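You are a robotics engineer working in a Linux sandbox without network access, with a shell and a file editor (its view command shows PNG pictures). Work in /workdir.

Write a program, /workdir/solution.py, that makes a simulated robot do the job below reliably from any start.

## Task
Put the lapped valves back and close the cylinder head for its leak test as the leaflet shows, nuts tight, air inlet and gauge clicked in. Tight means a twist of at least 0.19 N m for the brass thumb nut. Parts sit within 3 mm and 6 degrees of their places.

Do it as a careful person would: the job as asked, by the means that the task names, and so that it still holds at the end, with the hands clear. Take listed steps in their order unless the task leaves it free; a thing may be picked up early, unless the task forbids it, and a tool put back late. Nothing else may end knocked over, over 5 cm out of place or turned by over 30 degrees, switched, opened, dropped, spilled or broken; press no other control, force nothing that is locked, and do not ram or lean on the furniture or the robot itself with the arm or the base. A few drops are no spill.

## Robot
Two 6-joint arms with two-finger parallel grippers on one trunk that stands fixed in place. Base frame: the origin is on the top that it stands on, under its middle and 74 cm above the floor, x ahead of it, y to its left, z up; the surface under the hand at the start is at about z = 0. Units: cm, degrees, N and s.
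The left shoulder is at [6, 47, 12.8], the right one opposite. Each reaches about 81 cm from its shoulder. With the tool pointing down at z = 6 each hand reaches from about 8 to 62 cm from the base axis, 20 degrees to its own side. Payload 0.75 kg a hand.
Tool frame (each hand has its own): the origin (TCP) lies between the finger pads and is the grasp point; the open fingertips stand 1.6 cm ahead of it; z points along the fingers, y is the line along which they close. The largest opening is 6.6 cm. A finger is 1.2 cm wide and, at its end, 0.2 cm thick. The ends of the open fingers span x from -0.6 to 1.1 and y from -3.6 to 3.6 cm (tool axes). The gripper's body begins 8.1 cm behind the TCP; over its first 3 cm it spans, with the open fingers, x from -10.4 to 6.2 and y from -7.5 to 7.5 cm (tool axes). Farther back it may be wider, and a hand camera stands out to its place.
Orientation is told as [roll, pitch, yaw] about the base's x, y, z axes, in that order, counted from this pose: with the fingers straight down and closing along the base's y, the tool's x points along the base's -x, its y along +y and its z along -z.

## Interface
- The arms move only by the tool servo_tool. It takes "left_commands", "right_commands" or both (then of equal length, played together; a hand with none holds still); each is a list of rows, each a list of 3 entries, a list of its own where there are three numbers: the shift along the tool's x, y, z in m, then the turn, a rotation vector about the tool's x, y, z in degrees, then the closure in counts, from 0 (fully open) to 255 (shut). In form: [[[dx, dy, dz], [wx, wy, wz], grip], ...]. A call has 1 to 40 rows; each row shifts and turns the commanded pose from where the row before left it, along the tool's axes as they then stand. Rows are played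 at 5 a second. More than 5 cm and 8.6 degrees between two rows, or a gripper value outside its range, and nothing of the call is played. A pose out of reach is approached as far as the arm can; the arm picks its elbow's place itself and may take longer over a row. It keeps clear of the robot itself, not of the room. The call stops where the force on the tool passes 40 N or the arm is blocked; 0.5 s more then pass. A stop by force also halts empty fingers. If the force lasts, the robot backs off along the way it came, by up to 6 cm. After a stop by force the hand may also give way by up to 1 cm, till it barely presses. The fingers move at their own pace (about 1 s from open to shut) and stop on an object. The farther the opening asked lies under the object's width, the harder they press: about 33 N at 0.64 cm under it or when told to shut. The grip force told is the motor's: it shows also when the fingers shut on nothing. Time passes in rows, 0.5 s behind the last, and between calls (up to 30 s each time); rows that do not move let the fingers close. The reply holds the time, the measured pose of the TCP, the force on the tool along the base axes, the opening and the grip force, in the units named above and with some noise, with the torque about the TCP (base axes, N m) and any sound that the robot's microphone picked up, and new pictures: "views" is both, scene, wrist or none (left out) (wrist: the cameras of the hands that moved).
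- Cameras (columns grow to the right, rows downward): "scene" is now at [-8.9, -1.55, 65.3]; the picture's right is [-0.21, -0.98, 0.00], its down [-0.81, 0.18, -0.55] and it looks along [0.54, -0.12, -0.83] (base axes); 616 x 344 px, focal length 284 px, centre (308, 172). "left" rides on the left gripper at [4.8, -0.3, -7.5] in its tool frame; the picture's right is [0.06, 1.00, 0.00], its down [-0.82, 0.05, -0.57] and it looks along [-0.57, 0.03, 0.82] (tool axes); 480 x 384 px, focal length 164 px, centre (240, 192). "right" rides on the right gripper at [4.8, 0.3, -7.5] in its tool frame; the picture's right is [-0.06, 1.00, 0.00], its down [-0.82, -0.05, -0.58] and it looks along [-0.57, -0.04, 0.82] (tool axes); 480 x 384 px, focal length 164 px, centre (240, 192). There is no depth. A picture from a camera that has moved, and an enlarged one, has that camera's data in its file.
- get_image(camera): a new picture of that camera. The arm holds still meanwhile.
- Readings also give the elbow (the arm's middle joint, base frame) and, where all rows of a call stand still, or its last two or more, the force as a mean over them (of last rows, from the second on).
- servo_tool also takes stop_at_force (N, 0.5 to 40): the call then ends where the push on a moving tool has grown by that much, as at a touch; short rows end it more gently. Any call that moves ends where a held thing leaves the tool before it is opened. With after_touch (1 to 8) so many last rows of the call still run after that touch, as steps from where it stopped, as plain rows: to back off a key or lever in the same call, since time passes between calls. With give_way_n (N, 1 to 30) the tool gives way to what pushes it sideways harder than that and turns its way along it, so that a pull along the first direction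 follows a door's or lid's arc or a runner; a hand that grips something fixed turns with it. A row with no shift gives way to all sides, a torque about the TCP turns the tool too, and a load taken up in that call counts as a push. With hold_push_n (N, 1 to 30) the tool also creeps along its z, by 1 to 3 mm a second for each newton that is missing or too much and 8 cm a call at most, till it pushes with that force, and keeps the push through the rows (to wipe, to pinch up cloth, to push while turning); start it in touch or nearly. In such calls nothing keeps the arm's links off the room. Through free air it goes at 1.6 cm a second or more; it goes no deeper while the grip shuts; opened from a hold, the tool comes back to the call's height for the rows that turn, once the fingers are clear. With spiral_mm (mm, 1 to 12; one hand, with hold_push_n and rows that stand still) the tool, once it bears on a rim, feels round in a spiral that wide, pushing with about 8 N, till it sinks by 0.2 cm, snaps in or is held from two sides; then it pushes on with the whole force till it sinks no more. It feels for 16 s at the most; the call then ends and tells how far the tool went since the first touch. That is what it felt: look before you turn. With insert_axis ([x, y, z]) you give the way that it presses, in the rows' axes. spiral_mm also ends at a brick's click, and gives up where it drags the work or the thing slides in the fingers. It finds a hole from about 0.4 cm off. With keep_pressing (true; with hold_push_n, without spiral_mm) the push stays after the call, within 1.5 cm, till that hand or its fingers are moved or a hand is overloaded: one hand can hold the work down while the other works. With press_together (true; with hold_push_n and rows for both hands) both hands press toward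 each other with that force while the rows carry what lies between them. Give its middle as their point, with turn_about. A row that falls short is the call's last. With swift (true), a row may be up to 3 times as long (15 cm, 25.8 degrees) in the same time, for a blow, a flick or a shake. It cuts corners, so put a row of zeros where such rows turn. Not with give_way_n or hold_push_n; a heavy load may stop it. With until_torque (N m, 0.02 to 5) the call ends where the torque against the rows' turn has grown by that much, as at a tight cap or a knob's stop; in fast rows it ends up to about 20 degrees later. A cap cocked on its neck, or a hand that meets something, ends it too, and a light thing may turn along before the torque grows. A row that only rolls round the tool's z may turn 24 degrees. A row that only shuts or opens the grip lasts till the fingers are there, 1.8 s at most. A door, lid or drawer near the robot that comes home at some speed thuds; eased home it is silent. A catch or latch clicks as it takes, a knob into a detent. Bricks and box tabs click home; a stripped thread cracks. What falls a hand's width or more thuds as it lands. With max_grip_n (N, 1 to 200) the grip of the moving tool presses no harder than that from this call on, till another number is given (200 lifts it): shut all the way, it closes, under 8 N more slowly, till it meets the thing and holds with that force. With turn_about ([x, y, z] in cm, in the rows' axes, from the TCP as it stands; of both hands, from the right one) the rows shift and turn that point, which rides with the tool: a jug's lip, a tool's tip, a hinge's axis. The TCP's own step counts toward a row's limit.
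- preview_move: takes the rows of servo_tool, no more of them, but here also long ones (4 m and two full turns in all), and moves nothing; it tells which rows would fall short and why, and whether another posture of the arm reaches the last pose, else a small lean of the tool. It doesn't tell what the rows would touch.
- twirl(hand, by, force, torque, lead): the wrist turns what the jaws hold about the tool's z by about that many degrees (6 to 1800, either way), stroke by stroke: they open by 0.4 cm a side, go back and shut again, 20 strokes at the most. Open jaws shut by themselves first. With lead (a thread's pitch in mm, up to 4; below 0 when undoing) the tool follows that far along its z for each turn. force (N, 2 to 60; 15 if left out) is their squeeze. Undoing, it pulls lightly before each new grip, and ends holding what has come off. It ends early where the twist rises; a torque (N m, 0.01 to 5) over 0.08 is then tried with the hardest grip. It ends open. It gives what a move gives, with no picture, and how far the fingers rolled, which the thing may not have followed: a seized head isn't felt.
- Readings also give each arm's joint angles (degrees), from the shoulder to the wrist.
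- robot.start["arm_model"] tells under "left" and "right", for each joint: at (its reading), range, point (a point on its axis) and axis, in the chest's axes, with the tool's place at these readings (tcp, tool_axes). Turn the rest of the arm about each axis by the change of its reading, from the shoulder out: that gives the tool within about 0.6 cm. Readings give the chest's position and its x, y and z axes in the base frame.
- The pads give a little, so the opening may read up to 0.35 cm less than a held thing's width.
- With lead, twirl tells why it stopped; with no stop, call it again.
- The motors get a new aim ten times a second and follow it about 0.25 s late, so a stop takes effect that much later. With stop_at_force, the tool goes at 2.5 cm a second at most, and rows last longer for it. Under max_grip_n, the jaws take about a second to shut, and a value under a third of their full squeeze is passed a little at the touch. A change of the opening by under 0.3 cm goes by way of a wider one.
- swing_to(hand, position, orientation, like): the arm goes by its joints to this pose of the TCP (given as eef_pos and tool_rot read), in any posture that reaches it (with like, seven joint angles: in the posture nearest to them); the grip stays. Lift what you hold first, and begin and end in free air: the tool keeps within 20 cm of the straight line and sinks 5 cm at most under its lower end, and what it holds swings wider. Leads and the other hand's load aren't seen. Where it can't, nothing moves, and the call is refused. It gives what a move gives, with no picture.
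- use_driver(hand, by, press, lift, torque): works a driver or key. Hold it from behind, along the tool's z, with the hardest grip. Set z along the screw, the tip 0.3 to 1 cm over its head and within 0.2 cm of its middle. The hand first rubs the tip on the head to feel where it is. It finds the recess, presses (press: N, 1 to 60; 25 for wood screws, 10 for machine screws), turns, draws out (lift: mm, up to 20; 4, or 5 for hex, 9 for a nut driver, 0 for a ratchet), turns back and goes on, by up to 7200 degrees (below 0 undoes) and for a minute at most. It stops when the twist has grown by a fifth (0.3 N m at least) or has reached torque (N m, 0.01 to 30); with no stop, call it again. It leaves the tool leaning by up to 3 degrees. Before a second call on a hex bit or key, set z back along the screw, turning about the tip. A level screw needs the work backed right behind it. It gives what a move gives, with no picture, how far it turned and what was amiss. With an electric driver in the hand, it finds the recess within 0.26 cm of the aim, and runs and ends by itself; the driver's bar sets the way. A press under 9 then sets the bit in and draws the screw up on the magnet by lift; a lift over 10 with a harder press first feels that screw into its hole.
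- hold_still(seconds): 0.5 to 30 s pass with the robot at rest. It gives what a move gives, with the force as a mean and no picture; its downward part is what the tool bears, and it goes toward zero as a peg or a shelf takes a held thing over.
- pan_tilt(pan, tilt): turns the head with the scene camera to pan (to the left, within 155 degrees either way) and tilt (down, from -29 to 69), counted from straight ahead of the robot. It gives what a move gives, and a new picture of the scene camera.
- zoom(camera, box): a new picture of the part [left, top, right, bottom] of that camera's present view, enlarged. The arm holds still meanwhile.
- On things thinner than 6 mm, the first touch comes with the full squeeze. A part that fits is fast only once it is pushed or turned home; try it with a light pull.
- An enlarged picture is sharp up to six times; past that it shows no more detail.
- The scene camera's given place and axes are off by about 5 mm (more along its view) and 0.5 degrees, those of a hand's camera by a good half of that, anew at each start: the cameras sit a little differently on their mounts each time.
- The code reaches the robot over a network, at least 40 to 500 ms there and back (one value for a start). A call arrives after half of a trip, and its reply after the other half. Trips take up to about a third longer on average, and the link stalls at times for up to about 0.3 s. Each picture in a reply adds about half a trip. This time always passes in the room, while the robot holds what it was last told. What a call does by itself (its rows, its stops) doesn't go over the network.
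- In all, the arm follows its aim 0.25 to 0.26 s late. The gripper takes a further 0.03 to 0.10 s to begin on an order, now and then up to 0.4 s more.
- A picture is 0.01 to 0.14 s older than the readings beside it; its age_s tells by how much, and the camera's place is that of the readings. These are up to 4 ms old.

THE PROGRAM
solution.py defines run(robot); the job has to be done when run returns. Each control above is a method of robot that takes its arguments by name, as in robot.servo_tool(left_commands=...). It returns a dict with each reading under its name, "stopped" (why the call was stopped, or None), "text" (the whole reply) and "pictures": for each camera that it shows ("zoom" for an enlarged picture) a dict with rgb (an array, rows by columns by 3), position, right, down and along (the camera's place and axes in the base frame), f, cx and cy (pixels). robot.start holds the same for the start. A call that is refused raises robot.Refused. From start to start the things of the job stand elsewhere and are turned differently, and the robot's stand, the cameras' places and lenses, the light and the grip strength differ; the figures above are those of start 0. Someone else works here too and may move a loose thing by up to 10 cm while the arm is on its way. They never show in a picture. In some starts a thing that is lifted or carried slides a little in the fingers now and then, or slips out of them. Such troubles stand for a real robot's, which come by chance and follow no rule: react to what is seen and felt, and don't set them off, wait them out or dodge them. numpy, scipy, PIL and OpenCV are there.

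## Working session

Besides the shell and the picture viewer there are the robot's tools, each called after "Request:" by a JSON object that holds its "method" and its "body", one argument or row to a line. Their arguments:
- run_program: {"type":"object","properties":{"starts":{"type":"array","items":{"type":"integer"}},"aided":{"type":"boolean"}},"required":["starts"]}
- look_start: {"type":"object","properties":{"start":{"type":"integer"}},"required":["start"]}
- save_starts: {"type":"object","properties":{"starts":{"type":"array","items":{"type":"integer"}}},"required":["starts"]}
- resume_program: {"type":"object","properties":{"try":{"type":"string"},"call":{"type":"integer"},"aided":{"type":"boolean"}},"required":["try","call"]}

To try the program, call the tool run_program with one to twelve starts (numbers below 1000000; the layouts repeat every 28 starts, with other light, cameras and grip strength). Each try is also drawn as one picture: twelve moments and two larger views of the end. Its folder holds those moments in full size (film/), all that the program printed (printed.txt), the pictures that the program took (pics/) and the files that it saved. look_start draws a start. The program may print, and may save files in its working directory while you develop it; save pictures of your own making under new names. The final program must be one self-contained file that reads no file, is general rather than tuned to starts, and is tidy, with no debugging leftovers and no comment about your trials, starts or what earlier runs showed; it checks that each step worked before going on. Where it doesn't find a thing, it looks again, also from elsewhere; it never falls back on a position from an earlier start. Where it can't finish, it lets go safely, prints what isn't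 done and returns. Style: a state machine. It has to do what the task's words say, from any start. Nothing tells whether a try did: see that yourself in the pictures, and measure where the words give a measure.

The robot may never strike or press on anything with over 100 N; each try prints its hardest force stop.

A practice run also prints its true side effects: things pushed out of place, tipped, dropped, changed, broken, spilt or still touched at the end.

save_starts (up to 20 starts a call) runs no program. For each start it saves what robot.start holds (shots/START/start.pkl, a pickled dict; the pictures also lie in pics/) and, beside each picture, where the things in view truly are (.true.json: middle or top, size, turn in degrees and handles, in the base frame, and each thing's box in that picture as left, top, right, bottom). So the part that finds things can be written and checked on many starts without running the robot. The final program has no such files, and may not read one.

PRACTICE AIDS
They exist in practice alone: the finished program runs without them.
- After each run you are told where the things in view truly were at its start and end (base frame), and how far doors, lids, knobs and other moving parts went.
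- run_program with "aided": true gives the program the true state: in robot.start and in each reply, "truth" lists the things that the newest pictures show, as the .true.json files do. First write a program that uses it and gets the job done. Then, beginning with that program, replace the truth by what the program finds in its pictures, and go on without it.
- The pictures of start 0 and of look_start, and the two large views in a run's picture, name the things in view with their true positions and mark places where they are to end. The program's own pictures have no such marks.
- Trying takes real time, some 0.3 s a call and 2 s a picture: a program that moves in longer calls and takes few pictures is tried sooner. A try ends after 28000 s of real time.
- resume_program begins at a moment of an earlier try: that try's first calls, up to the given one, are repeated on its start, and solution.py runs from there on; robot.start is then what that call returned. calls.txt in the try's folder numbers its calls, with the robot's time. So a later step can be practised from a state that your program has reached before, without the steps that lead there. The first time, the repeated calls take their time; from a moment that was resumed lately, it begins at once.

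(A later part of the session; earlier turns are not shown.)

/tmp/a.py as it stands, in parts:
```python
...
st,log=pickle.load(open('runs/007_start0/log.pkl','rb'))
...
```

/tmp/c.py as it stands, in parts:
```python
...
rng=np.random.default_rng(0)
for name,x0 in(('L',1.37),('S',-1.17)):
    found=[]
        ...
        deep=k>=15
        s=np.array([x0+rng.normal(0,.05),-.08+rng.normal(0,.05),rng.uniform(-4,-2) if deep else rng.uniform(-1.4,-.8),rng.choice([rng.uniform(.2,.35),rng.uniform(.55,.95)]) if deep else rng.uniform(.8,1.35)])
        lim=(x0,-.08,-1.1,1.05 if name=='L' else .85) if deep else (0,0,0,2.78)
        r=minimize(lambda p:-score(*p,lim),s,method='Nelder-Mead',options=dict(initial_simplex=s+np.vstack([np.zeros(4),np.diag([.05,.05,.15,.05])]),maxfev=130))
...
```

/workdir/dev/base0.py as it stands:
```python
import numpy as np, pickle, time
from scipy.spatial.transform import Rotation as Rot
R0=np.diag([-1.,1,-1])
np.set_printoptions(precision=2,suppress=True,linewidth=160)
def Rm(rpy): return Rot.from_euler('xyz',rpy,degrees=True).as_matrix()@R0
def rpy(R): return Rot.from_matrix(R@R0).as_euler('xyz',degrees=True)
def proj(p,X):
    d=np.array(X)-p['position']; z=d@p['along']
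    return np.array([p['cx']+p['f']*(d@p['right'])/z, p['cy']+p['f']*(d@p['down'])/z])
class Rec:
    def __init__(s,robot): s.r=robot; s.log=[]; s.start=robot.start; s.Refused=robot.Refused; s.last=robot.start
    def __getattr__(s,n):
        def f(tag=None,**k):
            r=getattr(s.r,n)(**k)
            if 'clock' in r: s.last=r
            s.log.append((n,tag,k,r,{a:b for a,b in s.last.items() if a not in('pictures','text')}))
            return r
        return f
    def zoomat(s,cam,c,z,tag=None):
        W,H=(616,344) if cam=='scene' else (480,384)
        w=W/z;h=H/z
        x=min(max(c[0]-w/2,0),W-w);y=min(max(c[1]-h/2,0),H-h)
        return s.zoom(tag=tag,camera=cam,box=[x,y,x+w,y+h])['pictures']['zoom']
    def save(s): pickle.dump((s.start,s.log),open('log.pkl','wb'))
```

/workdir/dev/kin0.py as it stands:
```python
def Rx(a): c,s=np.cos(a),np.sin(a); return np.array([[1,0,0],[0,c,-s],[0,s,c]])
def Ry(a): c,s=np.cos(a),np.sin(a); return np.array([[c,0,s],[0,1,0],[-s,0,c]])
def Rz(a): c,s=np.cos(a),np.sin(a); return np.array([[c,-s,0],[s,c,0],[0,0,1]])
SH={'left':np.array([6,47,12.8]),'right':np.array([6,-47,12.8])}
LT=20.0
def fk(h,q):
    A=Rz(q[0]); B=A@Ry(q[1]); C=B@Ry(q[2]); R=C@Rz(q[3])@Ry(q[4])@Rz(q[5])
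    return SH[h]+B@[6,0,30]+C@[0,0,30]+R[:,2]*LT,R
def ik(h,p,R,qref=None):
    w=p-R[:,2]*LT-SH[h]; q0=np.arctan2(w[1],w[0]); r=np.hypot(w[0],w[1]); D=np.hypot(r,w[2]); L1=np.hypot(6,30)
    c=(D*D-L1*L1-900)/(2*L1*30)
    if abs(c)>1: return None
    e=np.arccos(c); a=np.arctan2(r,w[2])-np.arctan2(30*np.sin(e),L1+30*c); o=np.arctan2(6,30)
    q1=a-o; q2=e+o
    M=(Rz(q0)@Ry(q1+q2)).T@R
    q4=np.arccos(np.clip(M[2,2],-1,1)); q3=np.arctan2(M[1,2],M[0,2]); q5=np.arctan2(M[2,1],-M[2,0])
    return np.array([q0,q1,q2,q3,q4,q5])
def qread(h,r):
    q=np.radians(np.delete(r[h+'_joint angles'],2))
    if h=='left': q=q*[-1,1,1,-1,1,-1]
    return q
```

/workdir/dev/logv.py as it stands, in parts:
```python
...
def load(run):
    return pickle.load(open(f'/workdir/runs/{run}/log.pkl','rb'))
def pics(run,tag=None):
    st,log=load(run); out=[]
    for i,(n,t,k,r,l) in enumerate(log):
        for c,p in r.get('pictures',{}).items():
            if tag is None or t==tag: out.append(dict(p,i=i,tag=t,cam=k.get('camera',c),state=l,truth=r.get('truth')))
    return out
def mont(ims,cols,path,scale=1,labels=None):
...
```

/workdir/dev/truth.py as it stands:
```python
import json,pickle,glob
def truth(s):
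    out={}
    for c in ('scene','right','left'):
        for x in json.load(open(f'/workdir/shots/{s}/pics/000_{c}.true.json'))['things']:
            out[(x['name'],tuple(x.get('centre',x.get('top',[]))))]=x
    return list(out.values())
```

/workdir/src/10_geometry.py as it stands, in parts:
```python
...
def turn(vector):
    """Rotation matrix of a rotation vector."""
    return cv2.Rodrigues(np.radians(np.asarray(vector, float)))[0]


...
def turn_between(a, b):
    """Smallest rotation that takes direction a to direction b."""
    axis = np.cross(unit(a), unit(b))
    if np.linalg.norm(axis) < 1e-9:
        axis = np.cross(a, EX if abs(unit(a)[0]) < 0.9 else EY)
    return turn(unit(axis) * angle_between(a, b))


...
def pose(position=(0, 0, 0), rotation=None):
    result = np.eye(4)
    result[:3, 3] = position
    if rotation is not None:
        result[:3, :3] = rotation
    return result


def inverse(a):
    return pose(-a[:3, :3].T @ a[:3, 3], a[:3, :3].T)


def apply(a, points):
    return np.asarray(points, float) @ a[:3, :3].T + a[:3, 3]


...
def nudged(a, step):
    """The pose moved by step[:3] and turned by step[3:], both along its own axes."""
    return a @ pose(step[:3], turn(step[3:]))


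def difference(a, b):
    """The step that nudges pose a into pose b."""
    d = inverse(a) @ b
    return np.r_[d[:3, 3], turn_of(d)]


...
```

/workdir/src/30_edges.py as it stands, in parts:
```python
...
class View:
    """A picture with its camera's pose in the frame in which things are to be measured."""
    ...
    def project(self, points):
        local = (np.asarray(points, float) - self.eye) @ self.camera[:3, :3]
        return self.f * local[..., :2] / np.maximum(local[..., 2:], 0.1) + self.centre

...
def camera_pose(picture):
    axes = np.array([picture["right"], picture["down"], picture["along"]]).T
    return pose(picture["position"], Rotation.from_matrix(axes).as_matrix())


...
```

```bash
cd /workdir/dev; sed -i 's/for name,x0 in/for name,x0 in/; s/-\.08+rng/.3+rng/; s/lim=(x0,-.08/lim=(x0,.3/' /tmp/c.py; python3 /tmp/c.py | head -14
cat base0.py kin0.py > /tmp/k.py; cat >> /tmp/k.py <<'EOF'
import sys; sys.path.insert(0,'/workdir/dev')
from lib import *
P,TT,ST=pickle.load(open('head.pkl','rb'))
Ts=TT[-1][0]
data=[]
for (T,c),s in zip(TT,ST):
    tool=pose(s['right_eef_pos'],Rm(s['right_tool_rot']))
    data.append((tool,c,inverse(T)@c))
M=[difference(data[0][0]@inverse(data[0][0])@pose(),inverse(t)@c) for t,c,_ in data]; print('mount',np.mean(M,0),np.std(M,0))
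M0=nudged(pose(),np.mean(M,0))
def res(x,mode):
    o=[]
    for tool,c,obs in data:
        t=c@inverse(M0); q=ik('right',t[:3,3],t[:3,:3])
        dq=x[:6].copy()
        if mode>=1:
            # gravity-like
            a=np.sin(q[1]); b=np.sin(q[1]+q[2])
            dq[1]+=x[18]*a+x[19]*b; dq[2]+=x[20]*b
        p,R=fk('right',q+np.radians(dq))
        if mode>=2: p=p+R@x[21:24]+x[24:27]
        cam=nudged(pose(p,R)@M0,x[6:12]); e=difference(nudged(Ts,x[12:18])@obs,cam)
        o+=list(e/[.02,.02,.02,.08,.08,.08])
    return np.r_[o,x/np.r_[[4]*6,[.3]*3,[.3]*3,[.5]*3,[.5]*3,[2]*3,[1]*6]]
for mode in(0,1,2):
    r=least_squares(res,np.zeros(27),args=(mode,)); e=r.fun[:6*len(data)].reshape(-1,6)*[.02,.02,.02,.08,.08,.08]
    print(mode,'rms',np.round(np.sqrt((e**2).mean(0)),3).tolist()); print(' dq',r.x[:6],'cam',r.x[6:12],'head',r.x[12:18],r.x[18:])
EOF
python3 /tmp/k.py
```

```text
L 1.26 [1.383, 0.306, -1.235, 1.068]
L 1.23 [1.4, 0.31, -1.04, 1.278]
L 1.18 [1.379, 0.308, -3.066, 0.868]
L 1.16 [1.378, 0.311, -3.671, 0.308]
L 1.10 [1.381, 0.306, -3.142, 0.684]
L 0.93 [1.449, 0.399, -3.088, 0.779]
L 0.82 [1.345, 0.195, -3.137, 0.779]
S 1.36 [-1.28, 0.31, -1.014, 1.067]
S 0.80 [-1.187, 0.411, -1.054, 0.949]
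S 0.78 [-1.154, 0.323, -1.157, 0.962]
S 0.72 [-1.478, 0.382, -1.899, 0.995]
S 0.72 [-1.642, 0.509, -2.12, 1.225]
S 0.66 [-1.293, 0.123, -1.041, 1.23]
S 0.62 [-1.282, 0.307, -3.707, 0.318]
mount [  4.75   0.31  -7.52 -26.88 -28.49  90.19] [0.05 0.03 0.02 0.03 0.09 0.08]
0 rms [0.036, 0.017, 0.025, 0.045, 0.045, 0.038]
 dq [-0.39 -0.1  -0.51  1.62 -1.75 -3.55] cam [ 0.08  0.29 -0.1  -0.26  0.27  0.15] head [ 0.73  0.52  0.51  0.02 -0.4   0.2 ] [0. 0. 0. 0. 0. 0. 0. 0. 0.]
1 rms [0.036, 0.016, 0.021, 0.049, 0.046, 0.038]
 dq [-0.39  2.01  1.43  1.6  -1.74 -3.55] cam [ 0.08  0.28 -0.09 -0.27  0.26  0.15] head [ 0.74  0.53  0.48 -0.   -0.41  0.21] [ 0.16 -2.13 -2.01  0.    0.    0.    0.    0.    0.  ]
2 rms [0.036, 0.016, 0.021, 0.049, 0.045, 0.036]
 dq [-0.54  1.99  1.38  1.6  -1.73 -3.56] cam [ 0.01  0.02 -0.01 -0.27  0.26  0.16] head [ 0.17  0.09  0.1   0.03 -0.43  0.06] [ 0.16 -2.14 -1.98 -0.17  0.07 -0.22 -0.66 -0.38 -0.41]
```

```bash
cd /workdir; python3 - <<'EOF'
import sys; sys.path.insert(0,'dev')
from lib import *
np.set_printoptions(precision=3)
for h in('left','right'):
    M=[]
    for s in range(28):
        d=pickle.load(open(f'shots/{s}/start.pkl','rb'))
        t=pose(d[h+'_eef_pos'],Rotation.from_euler('xyz',d[h+'_tool_rot'],degrees=True).as_matrix()@TOOL_DOWN)
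        M.append(difference(t,camera_pose(d['pictures'][h])))
    print(h,np.mean(M,0),np.std(M,0))
    L=[]
    for s in range(28):
        m=pickle.load(open(f'shots/{s}/start.pkl','rb'))['arm_model'][h]; p=np.array(m['point'])
        L.append([np.linalg.norm(p[3]-p[1]),np.linalg.norm(p[5]-p[3]),np.linalg.norm(m['tcp']-p[5])])
    print(np.mean(L,0),np.std(L,0))
EOF
```

```text
left [  4.752  -0.277  -7.449 -28.081 -26.451  83.616] [0.041 0.048 0.017 0.058 0.057 0.062]
[30.589 30.    19.974] [0.003 0.004 0.004]
right [  4.745   0.293  -7.526 -26.878 -28.518  90.198] [0.045 0.057 0.016 0.054 0.054 0.05 ]
[30.59  30.    19.974] [0.002 0.004 0.004]
```

```bash
cd /workdir; cat > src/20_arm.py <<'EOF'
# --------------------------------------------------------------------------------------------
# The arms
# --------------------------------------------------------------------------------------------

SHOULDERS = {"left": np.array([6.0, 47.0, 12.8]), "right": np.array([6.0, -47.0, 12.8])}
MOUNTS = {"left": pose([4.752, -0.277, -7.449], turn([-28.081, -26.451, 83.616])),
          "right": pose([4.745, 0.293, -7.526], turn([-26.878, -28.518, 90.198]))}
UPPER_ARM, FOREARM, WRIST_TO_TCP = np.array([6.0, 0.0, 30.0]), 30.0, 19.974
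JOINT_RANGE = np.array([[-170, -100, 14, -170, 12, -170], [170, 66, 172, 170, 122, 170]], float)
FULL_GAP = 6.6


def forward(side, q):
    """Tool pose for the six joint angles."""
    upper = turn(EZ * q[0]) @ turn(EY * q[1])
    fore = upper @ turn(EY * q[2])
    tool = fore @ turn(EZ * q[3]) @ turn(EY * q[4]) @ turn(EZ * q[5])
    return pose(SHOULDERS[side] + upper @ UPPER_ARM + fore[:, 2] * FOREARM + tool[:, 2] * WRIST_TO_TCP, tool)


def backward(side, tool):
    """Joint angles for a tool pose; a wrist out of reach gives the stretched arm."""
    wrist = tool[:3, 3] - tool[:3, 2] * WRIST_TO_TCP - SHOULDERS[side]
    out, upper = np.hypot(wrist[0], wrist[1]), np.linalg.norm(UPPER_ARM)
    bend = np.arccos(np.clip((wrist @ wrist - upper ** 2 - FOREARM ** 2) / (2 * upper * FOREARM), -1, 1))
    lean = np.arctan2(out, wrist[2]) - np.arctan2(FOREARM * np.sin(bend), upper + FOREARM * np.cos(bend))
    crook = np.arctan2(UPPER_ARM[0], UPPER_ARM[2])
    q = np.degrees([np.arctan2(wrist[1], wrist[0]), lean - crook, bend + crook])
    m = (turn(EZ * q[0]) @ turn(EY * (q[1] + q[2]))).T @ tool[:3, :3]
    return np.r_[q, np.degrees([np.arctan2(m[1, 2], m[0, 2]), np.arccos(np.clip(m[2, 2], -1, 1)),
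                                np.arctan2(m[2, 1], -m[2, 0])])]


def joint_margin(q):
    """Degrees left to the nearest limit; below 0 the pose is out of reach."""
    return float(min((q - JOINT_RANGE[0]).min(), (JOINT_RANGE[1] - q).min()))


def read_pose(reply, side):
    rotation = Rotation.from_euler("xyz", reply[side + "_tool_rot"], degrees=True).as_matrix()
    return pose(reply[side + "_eef_pos"], rotation @ TOOL_DOWN)


class Hand:
    """One arm. Poses are true ones: the readings are corrected by what calibration has found.

    Each joint sticks till its command leads by a certain lag. The lag's middle and half width
    are learnt from every move and added to the commands.
    """

    def __init__(self, robot, side):
        self.robot, self.side = robot, side
        self.errors = np.zeros(16)
        self.grip = 0
        self.reply = robot.start
        self.q = backward(side, read_pose(robot.start, side))
        self.command = self.q.copy()
        self.lag = np.array([[0.0, -0.7, -0.45, 0.0, 0.0, 0.0], [0.2, 0.6, 0.45, 0.3, 0.25, 0.3]]).T
        self.lag_doubt = np.array([np.diag([0.3, 0.5]) ** 2 * w ** 2 for w in self.lag[:, 1]])
        self.way = np.zeros(6)

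    def true_joints(self, q, errors=None):
        errors = self.errors if errors is None else errors
        upper, fore = np.sin(np.radians([q[1] + 11.3, q[1] + q[2]]))
        tool = np.sin(np.radians(q[1] + q[2] + q[4]))
        sag = np.array([0, errors[6] * upper + errors[7] * fore, errors[8] * fore, 0, errors[9] * tool, 0])
        return q + errors[:6] + sag

    def joints_for(self, tool):
        wanted = backward(self.side, tool)
        q = wanted
        for _ in range(3):
            q = q + wanted - self.true_joints(q)
        return q

    def mount(self, errors=None):
        return nudged(MOUNTS[self.side], (self.errors if errors is None else errors)[10:])

    def picture_joints(self, picture):
        return backward(self.side, camera_pose(picture) @ inverse(MOUNTS[self.side]))

    def tool_at(self, q, errors=None):
        return forward(self.side, self.true_joints(q, errors))

    @property
    def tool(self):
        return self.tool_at(self.q)

    @property
    def gap(self):
        return self.reply[self.side + "_finger_gap"]

    @property
    def force(self):
        return np.array(self.reply[self.side + "_force"])

    def note(self, reply, learn=True):
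        q = backward(self.side, read_pose(reply, self.side))
        moved = q - self.q
        self.reply, self.q = reply, q
        if not learn:
            return
        for j in range(6):
            self.lag_doubt[j, 0, 0] += (0.01 * np.abs(moved[1:3]).sum() * self.lag[j, 1]) ** 2 + 1e-4
            if moved[j] * self.way[j] > 0.12:
                h = np.array([1.0, self.way[j]])
                gain = self.lag_doubt[j] @ h / (h @ self.lag_doubt[j] @ h + 0.1 ** 2)
                self.lag[j] += gain * (self.command[j] - q[j] - h @ self.lag[j])
                self.lag_doubt[j] -= np.outer(gain, h @ self.lag_doubt[j])

    def lose_track(self):
        """After a call that moved the command by itself, take it to lie where the arm rests."""
        self.command = self.q + self.lag[:, 0]
        self.lag_doubt[:, 0, 0] += self.lag[:, 1] ** 2

    def play(self, commands, learn=True, **options):
        """Send joint commands as rows. Returns whether all of them were played."""
        rows, reached = [], []
        for q in commands:
            start = reached[-1] if reached else self.command
            step = difference(forward(self.side, start), forward(self.side, q))
            parts = int(max(np.linalg.norm(step[:3]) / 4.5, np.linalg.norm(step[3:]) / 7.8)) + 1
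            for k in range(1, parts + 1):
                here = start + (q - start) * k / parts
                step = difference(forward(self.side, reached[-1] if reached else start), forward(self.side, here))
                rows.append([(step[:3] / 100).tolist(), step[3:].tolist(), int(self.grip)])
                reached.append(here)
        for first in range(0, len(rows), 40):
            reply = self.robot.servo_tool(**{self.side + "_commands": rows[first:first + 40]}, **options)
            self.command = reached[first:first + 40][-1]
            self.note(reply, learn and not reply["stopped"])
            if reply["stopped"]:
                self.lose_track()
                return False
        return True

    def follow(self, path, **options):
        """Follow joint angles, leading each joint by its lag in the way that it has to go."""
        commands, before, lead = [], self.q, self.command - self.q
        self.way = np.zeros(6)
        for q in path:
            going = np.abs(q - before) > 0.05
            self.way = np.where(going, np.sign(q - before), self.way)
            lead = np.where(going, self.lag[:, 0] + self.way * self.lag[:, 1], lead)
            before = np.where(going, q, before)
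            commands.append(before + lead)
        return self.play(commands, **options)

    def line(self, target, speed=2.5, **options):
        """Move straight to a pose, by so many cm a row."""
        start = self.tool
        step = difference(start, target)
        count = int(max(np.linalg.norm(step[:3]) / speed, np.linalg.norm(step[3:]) / (2.5 * speed))) + 1
        return self.follow([self.joints_for(nudged(start, step * k / count)) for k in range(1, count + 1)], **options)

    def miss(self, target):
        """How far the tool is from a pose, a degree counting as a millimetre."""
        step = difference(self.tool, target)
        return float(np.hypot(np.linalg.norm(step[:3]), 0.1 * np.linalg.norm(step[3:])))

    def settle(self, target, within=0.06, tries=6):
        """Work off what friction and sag have left of the way to a pose."""
        goal = self.joints_for(target)
        for _ in range(tries):
            if self.miss(target) <= within:
                return True
            error = goal - self.q
            way = np.sign(error) * (np.abs(error) > np.array([0.04, 0.06, 0.06, 0.1, 0.1, 0.2]))
            fresh = goal + self.lag[:, 0] + 0.85 * way * self.lag[:, 1]
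            onward = self.command + error
            command = np.where(way == 0, self.command, np.where(way == self.way, onward, fresh))
            self.way = np.where(way == 0, self.way, way)
            if not self.play([command]):
                return False
        return self.miss(target) <= within

    def set_gap(self, gap, **options):
        self.grip = int(np.clip(round(255 * (1 - gap / FULL_GAP) + 2), 0, 255)) if gap < FULL_GAP else 0
        return self.play([self.command], learn=False, **options)
EOF
cat > dev/rec.py <<'EOF'
import pickle, time
np.set_printoptions(precision=2,suppress=True,linewidth=160)
class Rec:
    def __init__(s,robot): s.r=robot; s.log=[]; s.start=robot.start; s.Refused=robot.Refused; s.last=robot.start; s.tag=None; s.extra={}
    def __getattr__(s,n):
        def f(**k):
            r=getattr(s.r,n)(**k)
            if 'clock' in r: s.last=r
            s.log.append((n,s.tag,k,r,{a:b for a,b in s.last.items() if a not in('pictures','text')}))
            return r
        return f
    def zoomat(s,cam,c,z,tag=None):
        W,H=(616,344) if cam=='scene' else (480,384)
        w=W/z;h=H/z; s.tag=tag
        x=min(max(c[0]-w/2,0),W-w);y=min(max(c[1]-h/2,0),H-h)
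        r=s.zoom(camera=cam,box=[x,y,min(x+w,W),min(y+h,H)])['pictures']['zoom']; s.tag=None
        return r
    def save(s): pickle.dump((s.start,s.log),open('log.pkl','wb')); pickle.dump(s.extra,open('extra.pkl','wb'))
def tool_pose(p,r): return pose(p,Rotation.from_euler('xyz',r,degrees=True).as_matrix()@TOOL_DOWN)
def jmove(H,T):
    q=H.joints_for(T); n=int(np.abs(q-H.q).max()/6)+1
    return H.follow([H.q+(q-H.q)*k/n for k in range(1,n+1)])
EOF
cat > dev/x.sh <<'EOF'
#!/bin/bash
# build an experiment: src + recorder + given file
cd /workdir; (for f in src/*.py; do cat $f; echo; echo; done; cat dev/rec.py; cat $1) > solution.py; python3 -m py_compile solution.py
EOF
chmod +x dev/x.sh; cat > dev/e1.py <<'EOF'
def run(robot):
    rb=Rec(robot); H=Hand(rb,'right'); rng=np.random.default_rng(1); S=[]
    try:
        T=tool_pose([28,-15,20],[0,0,0]); jmove(H,T); data=[]
        for i in range(24):
            big=i%3==0
            T=tool_pose(np.array([28,-15,20])+rng.uniform(-1,1,3)*[12,12,3],rng.uniform(-1,1,3)*[15,15,60]) if big else nudged(T,rng.normal(0,1,6)*[.2,.2,.2,.5,.5,.5] if i%3==1 else np.array([0,0,1.5,0,0,0]))
            H.line(T,2.5 if big else .5); m=[H.miss(T)]; data.append((H.q,H.command,H.way))
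            for k in range(5):
                if m[-1]<.04: break
                H.settle(T,0.04,1); m.append(H.miss(T)); data.append((H.q,H.command,H.way))
            pic=rb.zoomat('right',(240,192),2,'chk')
            print(i%3,np.array(m),H.picture_joints(pic)-H.q)
        print(H.lag.T); rb.extra['d']=data
        rb.pan_tilt(pan=-8,tilt=32)
        C=np.array([28,0,44.])
        for gap in (6.6,):
            H.set_gap(gap)
            for zdir,rolls in (([0,1,0],range(-150,181,30)),([-.5,.6,.6],(0,90)),([-.55,.2,-.8],(-90,0,90))):
                for r in rolls:
                    T=pose(C,turn_between(-EZ,zdir)@TOOL_DOWN@turn(EZ*r)); q=H.joints_for(T)
                    if joint_margin(q)<-4: print('skip',r,q); continue
                    jmove(H,T); H.settle(T,.2,1); H.note(rb.hold_still(seconds=.5))
                    p=rb.get_image(camera='scene')['pictures']['scene']; v=View(p)
                    rb.zoomat('scene',v.project(apply(T,[0,0,-8])),2.2,'G')
                    rb.zoomat('scene',v.project(apply(T,[0,0,-2.5])),4.5,'F')
                    rb.zoomat('right',(240,230),2,'W')
    finally: rb.save()
EOF
dev/x.sh dev/e1.py
```

```text
(no output)
```

Request:
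{"method": "run_program", "body": {
  "starts": [0]
}}

```text
start 0: the program ran to its end; ended at 189 s after 254 calls; force stops 0; side effects: none; picture: runs/009_start0/film.png
truly, at the start (base frame, cm): large lapped valve middle [8.8, -13.3, 0.7], turned -26.0 degrees; small lapped valve middle [13.6, -4.0, 0.6], turned -72.0 degrees; hollow dowel middle [14.8, -15.7, 1.0], turned 46.0 degrees; hollow dowel middle [31.6, -24.6, 1.0], turned 115.0 degrees; red rubber seal middle [37.5, 8.8, 1.4], turned -70.0 degrees; blue test plate middle [44.9, -36.4, 1.4], turned 127.0 degrees; brass thumb nut middle [7.1, -30.8, 1.6], turned -78.0 degrees; brass thumb nut middle [13.3, -36.4, 1.6], turned 76.0 degrees; brass thumb nut middle [49.3, -14.9, 1.6], turned -113.0 degrees; brass thumb nut middle [39.7, -21.3, 1.6], turned -100.0 degrees; yellow air inlet middle [37.0, -26.7, 2.2], turned 5.0 degrees; pressure gauge middle [19.7, -21.6, 2.5], turned 121.0 degrees; long reflector middle [36.5, 39.4, 1.0], turned -90.0 degrees; nut board middle [27.3, -34.6, 0.9], turned -90.0 degrees; orange indicator bulb middle [30.5, 27.0, 2.9], turned -90.0 degrees; black lamp surround middle [46.5, 46.0, 0.7], turned -90.0 degrees
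truly, at the end (base frame, cm): hollow dowel middle [31.6, -24.6, 1.0], turned 115.0 degrees; red rubber seal middle [37.5, 8.8, 1.4], turned -70.0 degrees; blue test plate middle [44.9, -36.4, 1.4], turned 127.0 degrees; brass thumb nut middle [49.3, -14.9, 1.6], turned -113.0 degrees; brass thumb nut middle [39.7, -21.3, 1.6], turned -100.0 degrees; yellow air inlet middle [37.0, -26.7, 2.2], turned 5.0 degrees; long reflector middle [36.5, 39.4, 1.0], turned -90.0 degrees; orange indicator bulb middle [30.5, 27.0, 2.9], turned -90.0 degrees; black lamp surround middle [46.5, 46.0, 0.7], turned -90.0 degrees; clear stop bulb middle [25.0, 27.0, 3.1], turned -90.0 degrees; push rivet middle [36.2, 27.0, 1.7], turned -90.0 degrees; orange indicator bulb middle [30.5, 22.0, 2.9], turned -90.0 degrees; clear stop bulb middle [25.0, 22.0, 3.1], turned -90.0 degrees; bulb board middle [30.3, 24.5, 1.0], turned -90.0 degrees; push rivet middle [36.2, 22.0, 1.7], turned -90.0 degrees; tail lamp leaflet middle [63.6, 46.0, 13.3], turned -90.0 degrees
0 [0.34 0.16 0.22 0.18 0.1  0.17] [ 0.12  0.01 -0.   -0.04  0.04  0.17]
1 [0.08 0.27 0.32 0.16 0.28 0.21] [ 0.16  0.02  0.09 -0.07  0.09  0.2 ]
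2 [0.14 0.24 0.09 0.05 0.02] [ 0.08 -0.04  0.11  0.01 -0.01  0.1 ]
0 [0.18 0.25 0.23 0.13 0.09 0.04] [ 0.09 -0.01  0.03  0.02  0.04  0.12]
1 [0.17 0.06 0.09 0.08 0.06 0.07] [ 0.12  0.06 -0.03 -0.03  0.05  0.06]
2 [0.13 0.24 0.22 0.1  0.05 0.15] [ 0.08 -0.03 -0.02  0.    0.01  0.15]
0 [0.36 0.24 0.2  0.07 0.08 0.08] [ 0.09 -0.06  0.06 -0.02  0.06  0.03]
1 [0.26 0.12 0.16 0.05 0.05 0.05] [ 0.03 -0.16  0.19  0.01  0.01  0.07]
2 [0.15 0.41 0.15 0.09 0.27 0.27] [ 0.08 -0.1   0.18 -0.06 -0.02  0.11]
0 [0.13 0.15 0.13 0.18 0.11 0.18] [ 0.09 -0.05  0.09  0.03  0.03  0.1 ]
1 [0.25 0.07 0.07 0.07 0.07 0.09] [ 0.09 -0.05  0.08 -0.01  0.02  0.07]
2 [0.18 0.23 0.09 0.09 0.08 0.04] [ 0.09 -0.04  0.03 -0.01  0.06  0.07]
0 [0.29 0.23 0.18 0.19 0.18 0.11] [ 0.08 -0.1   0.12  0.   -0.05  0.13]
1 [0.2  0.09 0.06 0.13 0.19 0.34] [ 0.1  -0.01 -0.03 -0.04  0.11  0.1 ]
2 [0.12 0.14 0.08 0.15 0.07 0.15] [ 0.06  0.03 -0.02  0.05  0.03  0.14]
0 [0.43 0.22 0.09 0.21 0.18 0.26] [ 0.12 -0.11  0.05  0.03  0.04  0.13]
1 [0.16 0.07 0.17 0.12 0.16 0.23] [ 0.13 -0.06  0.03  0.04  0.02  0.13]
2 [0.24 0.11 0.06 0.15 0.2  0.19] [ 0.24 -0.07  0.05 -0.08  0.04  0.24]
0 [0.36 0.38 0.07 0.2  0.08 0.03] [ 0.11 -0.08  0.15 -0.02  0.02  0.15]
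1 [0.14 0.06 0.11 0.11 0.1  0.08] [ 0.08 -0.08  0.12 -0.02  0.03  0.09]
2 [0.07 0.11 0.14 0.08 0.12 0.13] [ 0.06 -0.11  0.19  0.02 -0.03  0.1 ]
0 [0.19 0.23 0.06 0.08 0.13 0.08] [ 0.06 -0.15  0.22  0.01 -0.05  0.06]
1 [0.1  0.16 0.05 0.1  0.04 0.05] [ 0.12 -0.08  0.14 -0.01 -0.04  0.11]
2 [0.12 0.08 0.12 0.19 0.19 0.26] [ 0.08 -0.12  0.18  0.12 -0.02  0.09]
[[-0.04 -0.51 -0.02  0.11 -0.26  0.05]
 [ 0.1   0.64  0.47  0.1   0.14  0.09]]
skip 180 [  50.85   -2.16   90.26   87.67   39.19 -176.99]
skip -90 [ 52.41  37.58  11.31  48.91 131.7   -4.11]
skip 0 [ 52.41  37.58  11.31  48.91 131.7   85.89]
skip 90 [ 52.41  37.58  11.31  48.91 131.7  175.89]
```

```bash
cd /workdir; R=$(ls -d runs/*/ | tail -1); echo $R; head -12 ${R}printed.txt; python3 -c "
import sys; sys.path.insert(0,'dev')
from logv import *
P=pics('$(basename $R)','G'); mont([p['rgb'] for p in P],3,'v/a.png',0.8)"
```

```text
runs/009_start0/
0 [0.34 0.16 0.22 0.18 0.1  0.17] [ 0.12  0.01 -0.   -0.04  0.04  0.17]
1 [0.08 0.27 0.32 0.16 0.28 0.21] [ 0.16  0.02  0.09 -0.07  0.09  0.2 ]
2 [0.14 0.24 0.09 0.05 0.02] [ 0.08 -0.04  0.11  0.01 -0.01  0.1 ]
0 [0.18 0.25 0.23 0.13 0.09 0.04] [ 0.09 -0.01  0.03  0.02  0.04  0.12]
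1 [0.17 0.06 0.09 0.08 0.06 0.07] [ 0.12  0.06 -0.03 -0.03  0.05  0.06]
2 [0.13 0.24 0.22 0.1  0.05 0.15] [ 0.08 -0.03 -0.02  0.    0.01  0.15]
0 [0.36 0.24 0.2  0.07 0.08 0.08] [ 0.09 -0.06  0.06 -0.02  0.06  0.03]
1 [0.26 0.12 0.16 0.05 0.05 0.05] [ 0.03 -0.16  0.19  0.01  0.01  0.07]
2 [0.15 0.41 0.15 0.09 0.27 0.27] [ 0.08 -0.1   0.18 -0.06 -0.02  0.11]
0 [0.13 0.15 0.13 0.18 0.11 0.18] [ 0.09 -0.05  0.09  0.03  0.03  0.1 ]
1 [0.25 0.07 0.07 0.07 0.07 0.09] [ 0.09 -0.05  0.08 -0.01  0.02  0.07]
2 [0.18 0.23 0.09 0.09 0.08 0.04] [ 0.09 -0.04  0.03 -0.01  0.06  0.07]
```

View /workdir/v/a.png

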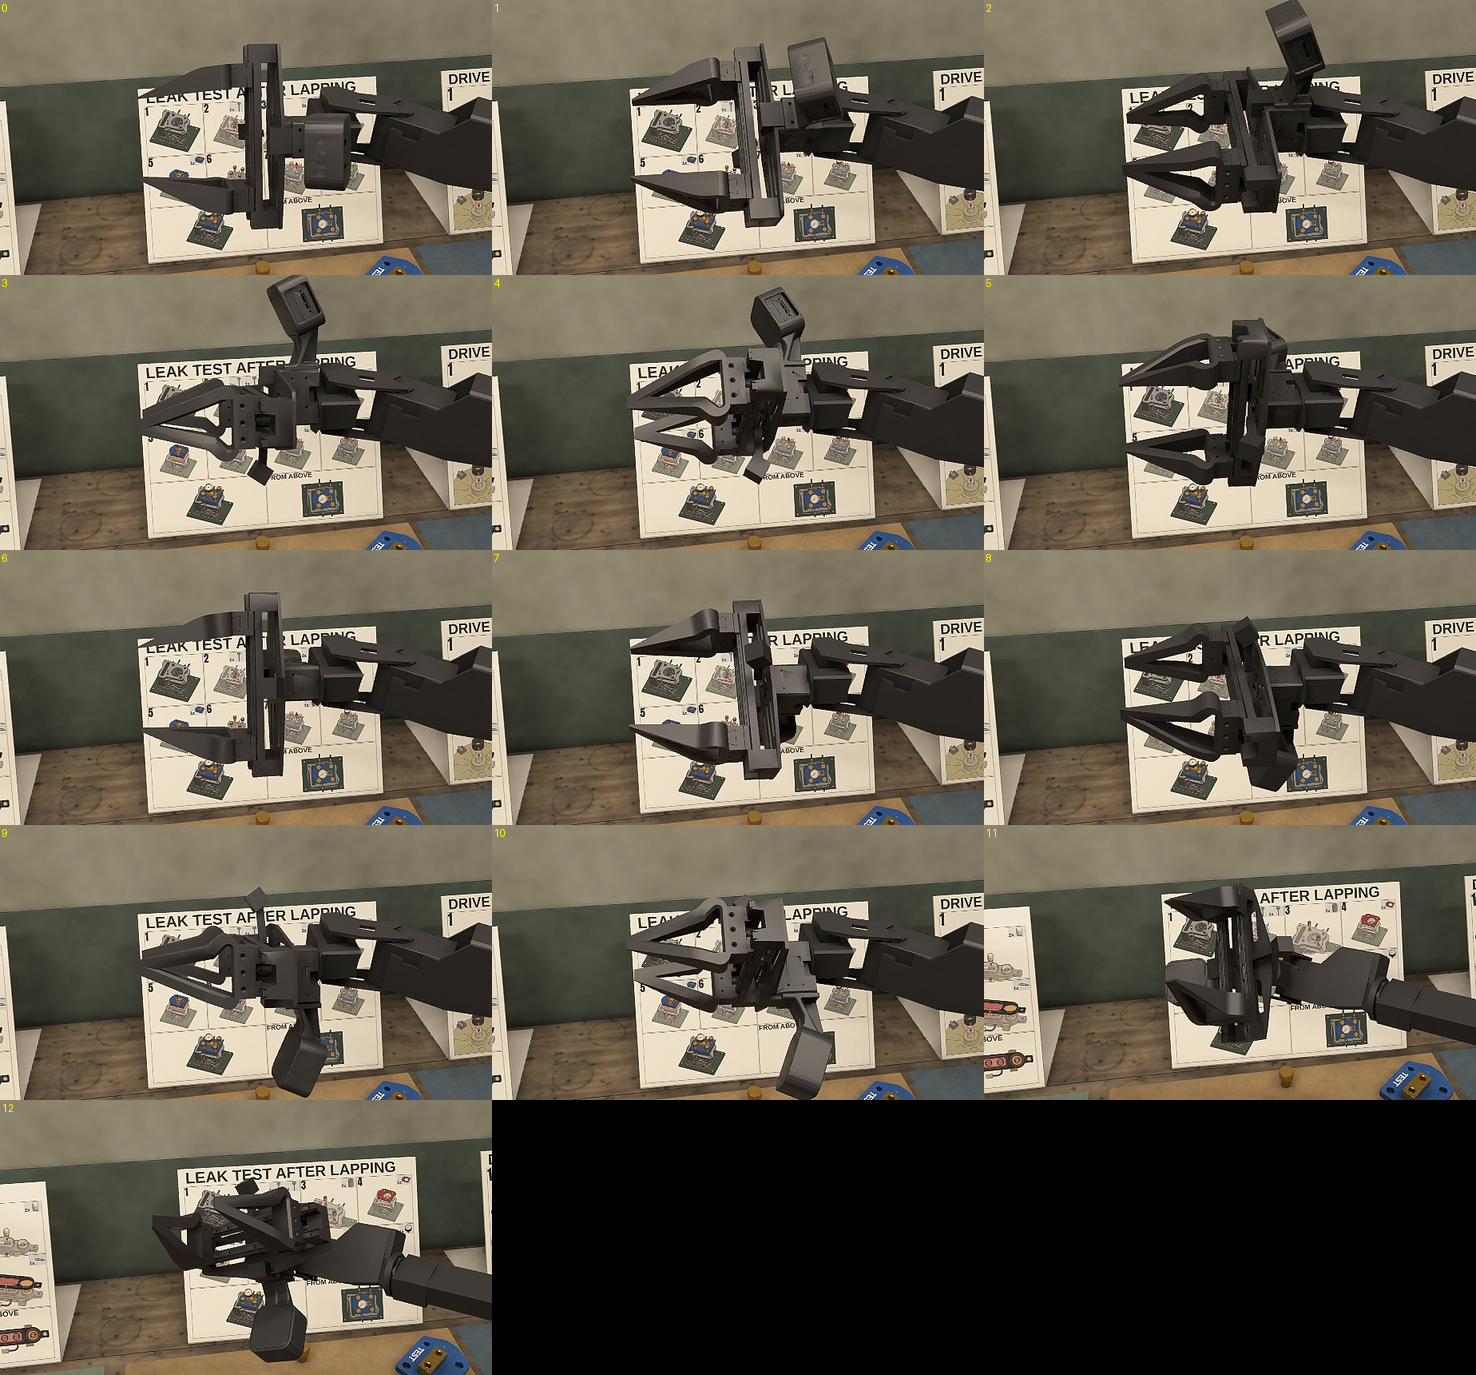

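```bash
cd /workdir; python3 - <<'EOF'
import sys; sys.path.insert(0,'dev')
from lib import *
d=pickle.load(open('runs/009_start0/extra.pkl','rb'))['d']
Q=np.array([x[0] for x in d]);C=np.array([x[1] for x in d])
for j in range(6):
    best=max((abs(np.mean(np.exp(2j*np.pi*Q[:,j]/s))),s) for s in np.arange(.05,.25,.00002)); print(j,best)
P=pics('008_start0','H')+pics('009_start0','chk')+pics('009_start0','W')
QP=np.array([backward('right',camera_pose(p)@inverse(MOUNTS['right'])) for p in P])
for j in range(6):
    print(j,abs(np.mean(np.exp(2j*np.pi*QP[:,j]/(360/4096)))))
for i in range(61,85): print(i,'dC',C[i]-C[i-1],'dQ',Q[i]-Q[i-1],'lag',C[i]-Q[i])
EOF
```

```text
0 (np.float64(0.26975963945236636), np.float64(0.12727999999999684))
1 (np.float64(0.2338384942395046), np.float64(0.0697199999999992))
2 (np.float64(0.23518354716791315), np.float64(0.05895999999999964))
3 (np.float64(0.27602719518184965), np.float64(0.05303999999999988))
4 (np.float64(0.22784036816257447), np.float64(0.17585999999999485))
5 (np.float64(0.32353608130678246), np.float64(0.11451999999999737))
0 0.1636070164848382
1 0.22902820052823455
2 0.12526442888566547
3 0.08160173809716152
4 0.10773460204972095
5 0.12852907002831285
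61 dC [ 0.   -1.55  1.38  0.   -0.74  0.  ] dQ [-0.05  0.01  0.14 -0.01 -0.16 -0.02] lag [-0.17 -1.39  0.57  0.5  -0.4  -0.19]
62 dC [ 0.26 -0.13  0.09  0.    0.    0.  ] dQ [ 0.01 -0.04  0.09  0.   -0.05  0.01] lag [ 0.09 -1.48  0.57  0.5  -0.35 -0.21]
63 dC [ 0.  -0.1  0.   0.   0.   0. ] dQ [-0.   -0.02  0.02 -0.   -0.01 -0.  ] lag [ 0.09 -1.56  0.54  0.5  -0.34 -0.2 ]
64 dC [ 0.   -0.08  0.    0.    0.    0.  ] dQ [-0.01 -0.37  0.18  0.07 -0.24 -0.07] lag [ 0.11 -1.27  0.36  0.44 -0.1  -0.14]
65 dC [-0.59  1.54  3.01  0.   -2.86  0.28] dQ [-0.4   0.33  2.88 -0.06 -2.72  0.09] lag [-0.09 -0.05  0.49  0.5  -0.24  0.05]
66 dC [ 0.28 -1.45  0.    0.    0.35  0.  ] dQ [ 0.12 -0.03  0.18  0.08 -0.05  0.12] lag [ 0.07 -1.47  0.31  0.42  0.16 -0.07]
67 dC [ 0.   -0.2  -0.97  0.    0.15  0.  ] dQ [ 0.01 -0.34 -0.1   0.06  0.17 -0.  ] lag [ 0.06 -1.33 -0.56  0.36  0.14 -0.06]
68 dC [ 0.    1.52 -0.11  0.    0.    0.  ] dQ [ 0.    0.01 -0.05  0.    0.04 -0.  ] lag [ 0.05  0.18 -0.61  0.36  0.1  -0.06]
69 dC [0.   0.13 0.   0.   0.   0.  ] dQ [ 0.02  0.39 -0.24 -0.05  0.13 -0.01] lag [ 0.03 -0.07 -0.37  0.41 -0.04 -0.05]
70 dC [-0.24 -1.48  0.99  0.   -0.45  0.  ] dQ [-0.06 -0.34  0.24  0.08 -0.32  0.  ] lag [-0.15 -1.21  0.37  0.34 -0.17 -0.05]
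71 dC [ -5.79  -1.23  -4.68  10.62 -18.35  -1.03] dQ [ -5.91  -1.6   -3.2   10.38 -18.43  -1.23] lag [-0.02 -0.85 -1.11  0.58 -0.1   0.15]
72 dC [ 0.28  1.5  -0.6   0.15  0.35  0.27] dQ [ 0.34  0.2  -0.5   0.05 -0.04  0.39] lag [-0.08  0.46 -1.2   0.68  0.29  0.03]
73 dC [-0.25  0.33 -0.1   0.1   0.24  0.  ] dQ [-0.12  0.7  -0.56  0.31  0.5  -0.  ] lag [-0.21  0.09 -0.74  0.47  0.04  0.03]
74 dC [-0.06 -1.58  1.44 -0.38 -0.54  0.  ] dQ [-0.05 -0.31  0.68 -0.2  -0.26  0.19] lag [-0.22 -1.18  0.03  0.3  -0.24 -0.16]
75 dC [ 0.   -0.06 -0.92  0.    0.   -0.2 ] dQ [ 0.02 -0.21  0.26 -0.17 -0.3   0.03] lag [-0.25 -1.03 -1.16  0.47  0.06 -0.38]
76 dC [ 0.    1.35 -0.47  0.18  0.33 -0.24] dQ [-0.08 -0.02 -0.35  0.2  -0.02 -0.56] lag [-0.16  0.35 -1.28  0.45  0.41 -0.06]
77 dC [ 0.62  0.48 -0.68 -0.64  0.87  0.27] dQ [ 0.63  0.7  -1.07 -0.62  1.18  0.46] lag [-0.17  0.13 -0.88  0.43  0.1  -0.25]
78 dC [-0.26 -1.38  0.    0.16  0.   -0.19] dQ [-0.15 -0.15  0.03  0.13 -0.07 -0.09] lag [-0.28 -1.1  -0.91  0.46  0.17 -0.35]
79 dC [-0.09  0.   -0.08  0.    0.    0.  ] dQ [-0.01 -0.08  0.   -0.05 -0.   -0.01] lag [-0.37 -1.02 -0.99  0.52  0.17 -0.35]
80 dC [-0.08  1.26 -0.08  0.    0.    0.  ] dQ [-0.08  0.09 -0.25  0.05  0.02 -0.1 ] lag [-0.38  0.15 -0.82  0.47  0.15 -0.25]
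81 dC [0.   0.   1.12 0.   0.   0.  ] dQ [-0.17  0.21  0.19  0.09  0.05 -0.14] lag [-0.21 -0.07  0.12  0.38  0.1  -0.11]
82 dC [ 0.37 -1.28  0.   -0.14  0.    0.  ] dQ [ 0.32  0.01  0.23 -0.34  0.06  0.31] lag [-0.16 -1.35 -0.11  0.58  0.05 -0.42]
83 dC [-0.14  2.14  1.8   0.18 -2.92 -0.01] dQ [ 0.04  0.82  1.35 -0.04 -2.61 -0.05] lag [-0.35 -0.03  0.33  0.81 -0.26 -0.38]
84 dC [-0.14 -1.37  0.18  0.28  0.   -0.23] dQ [-0.28  0.    0.03  0.63 -0.05 -0.22] lag [-0.22 -1.4   0.48  0.46 -0.21 -0.38]
```

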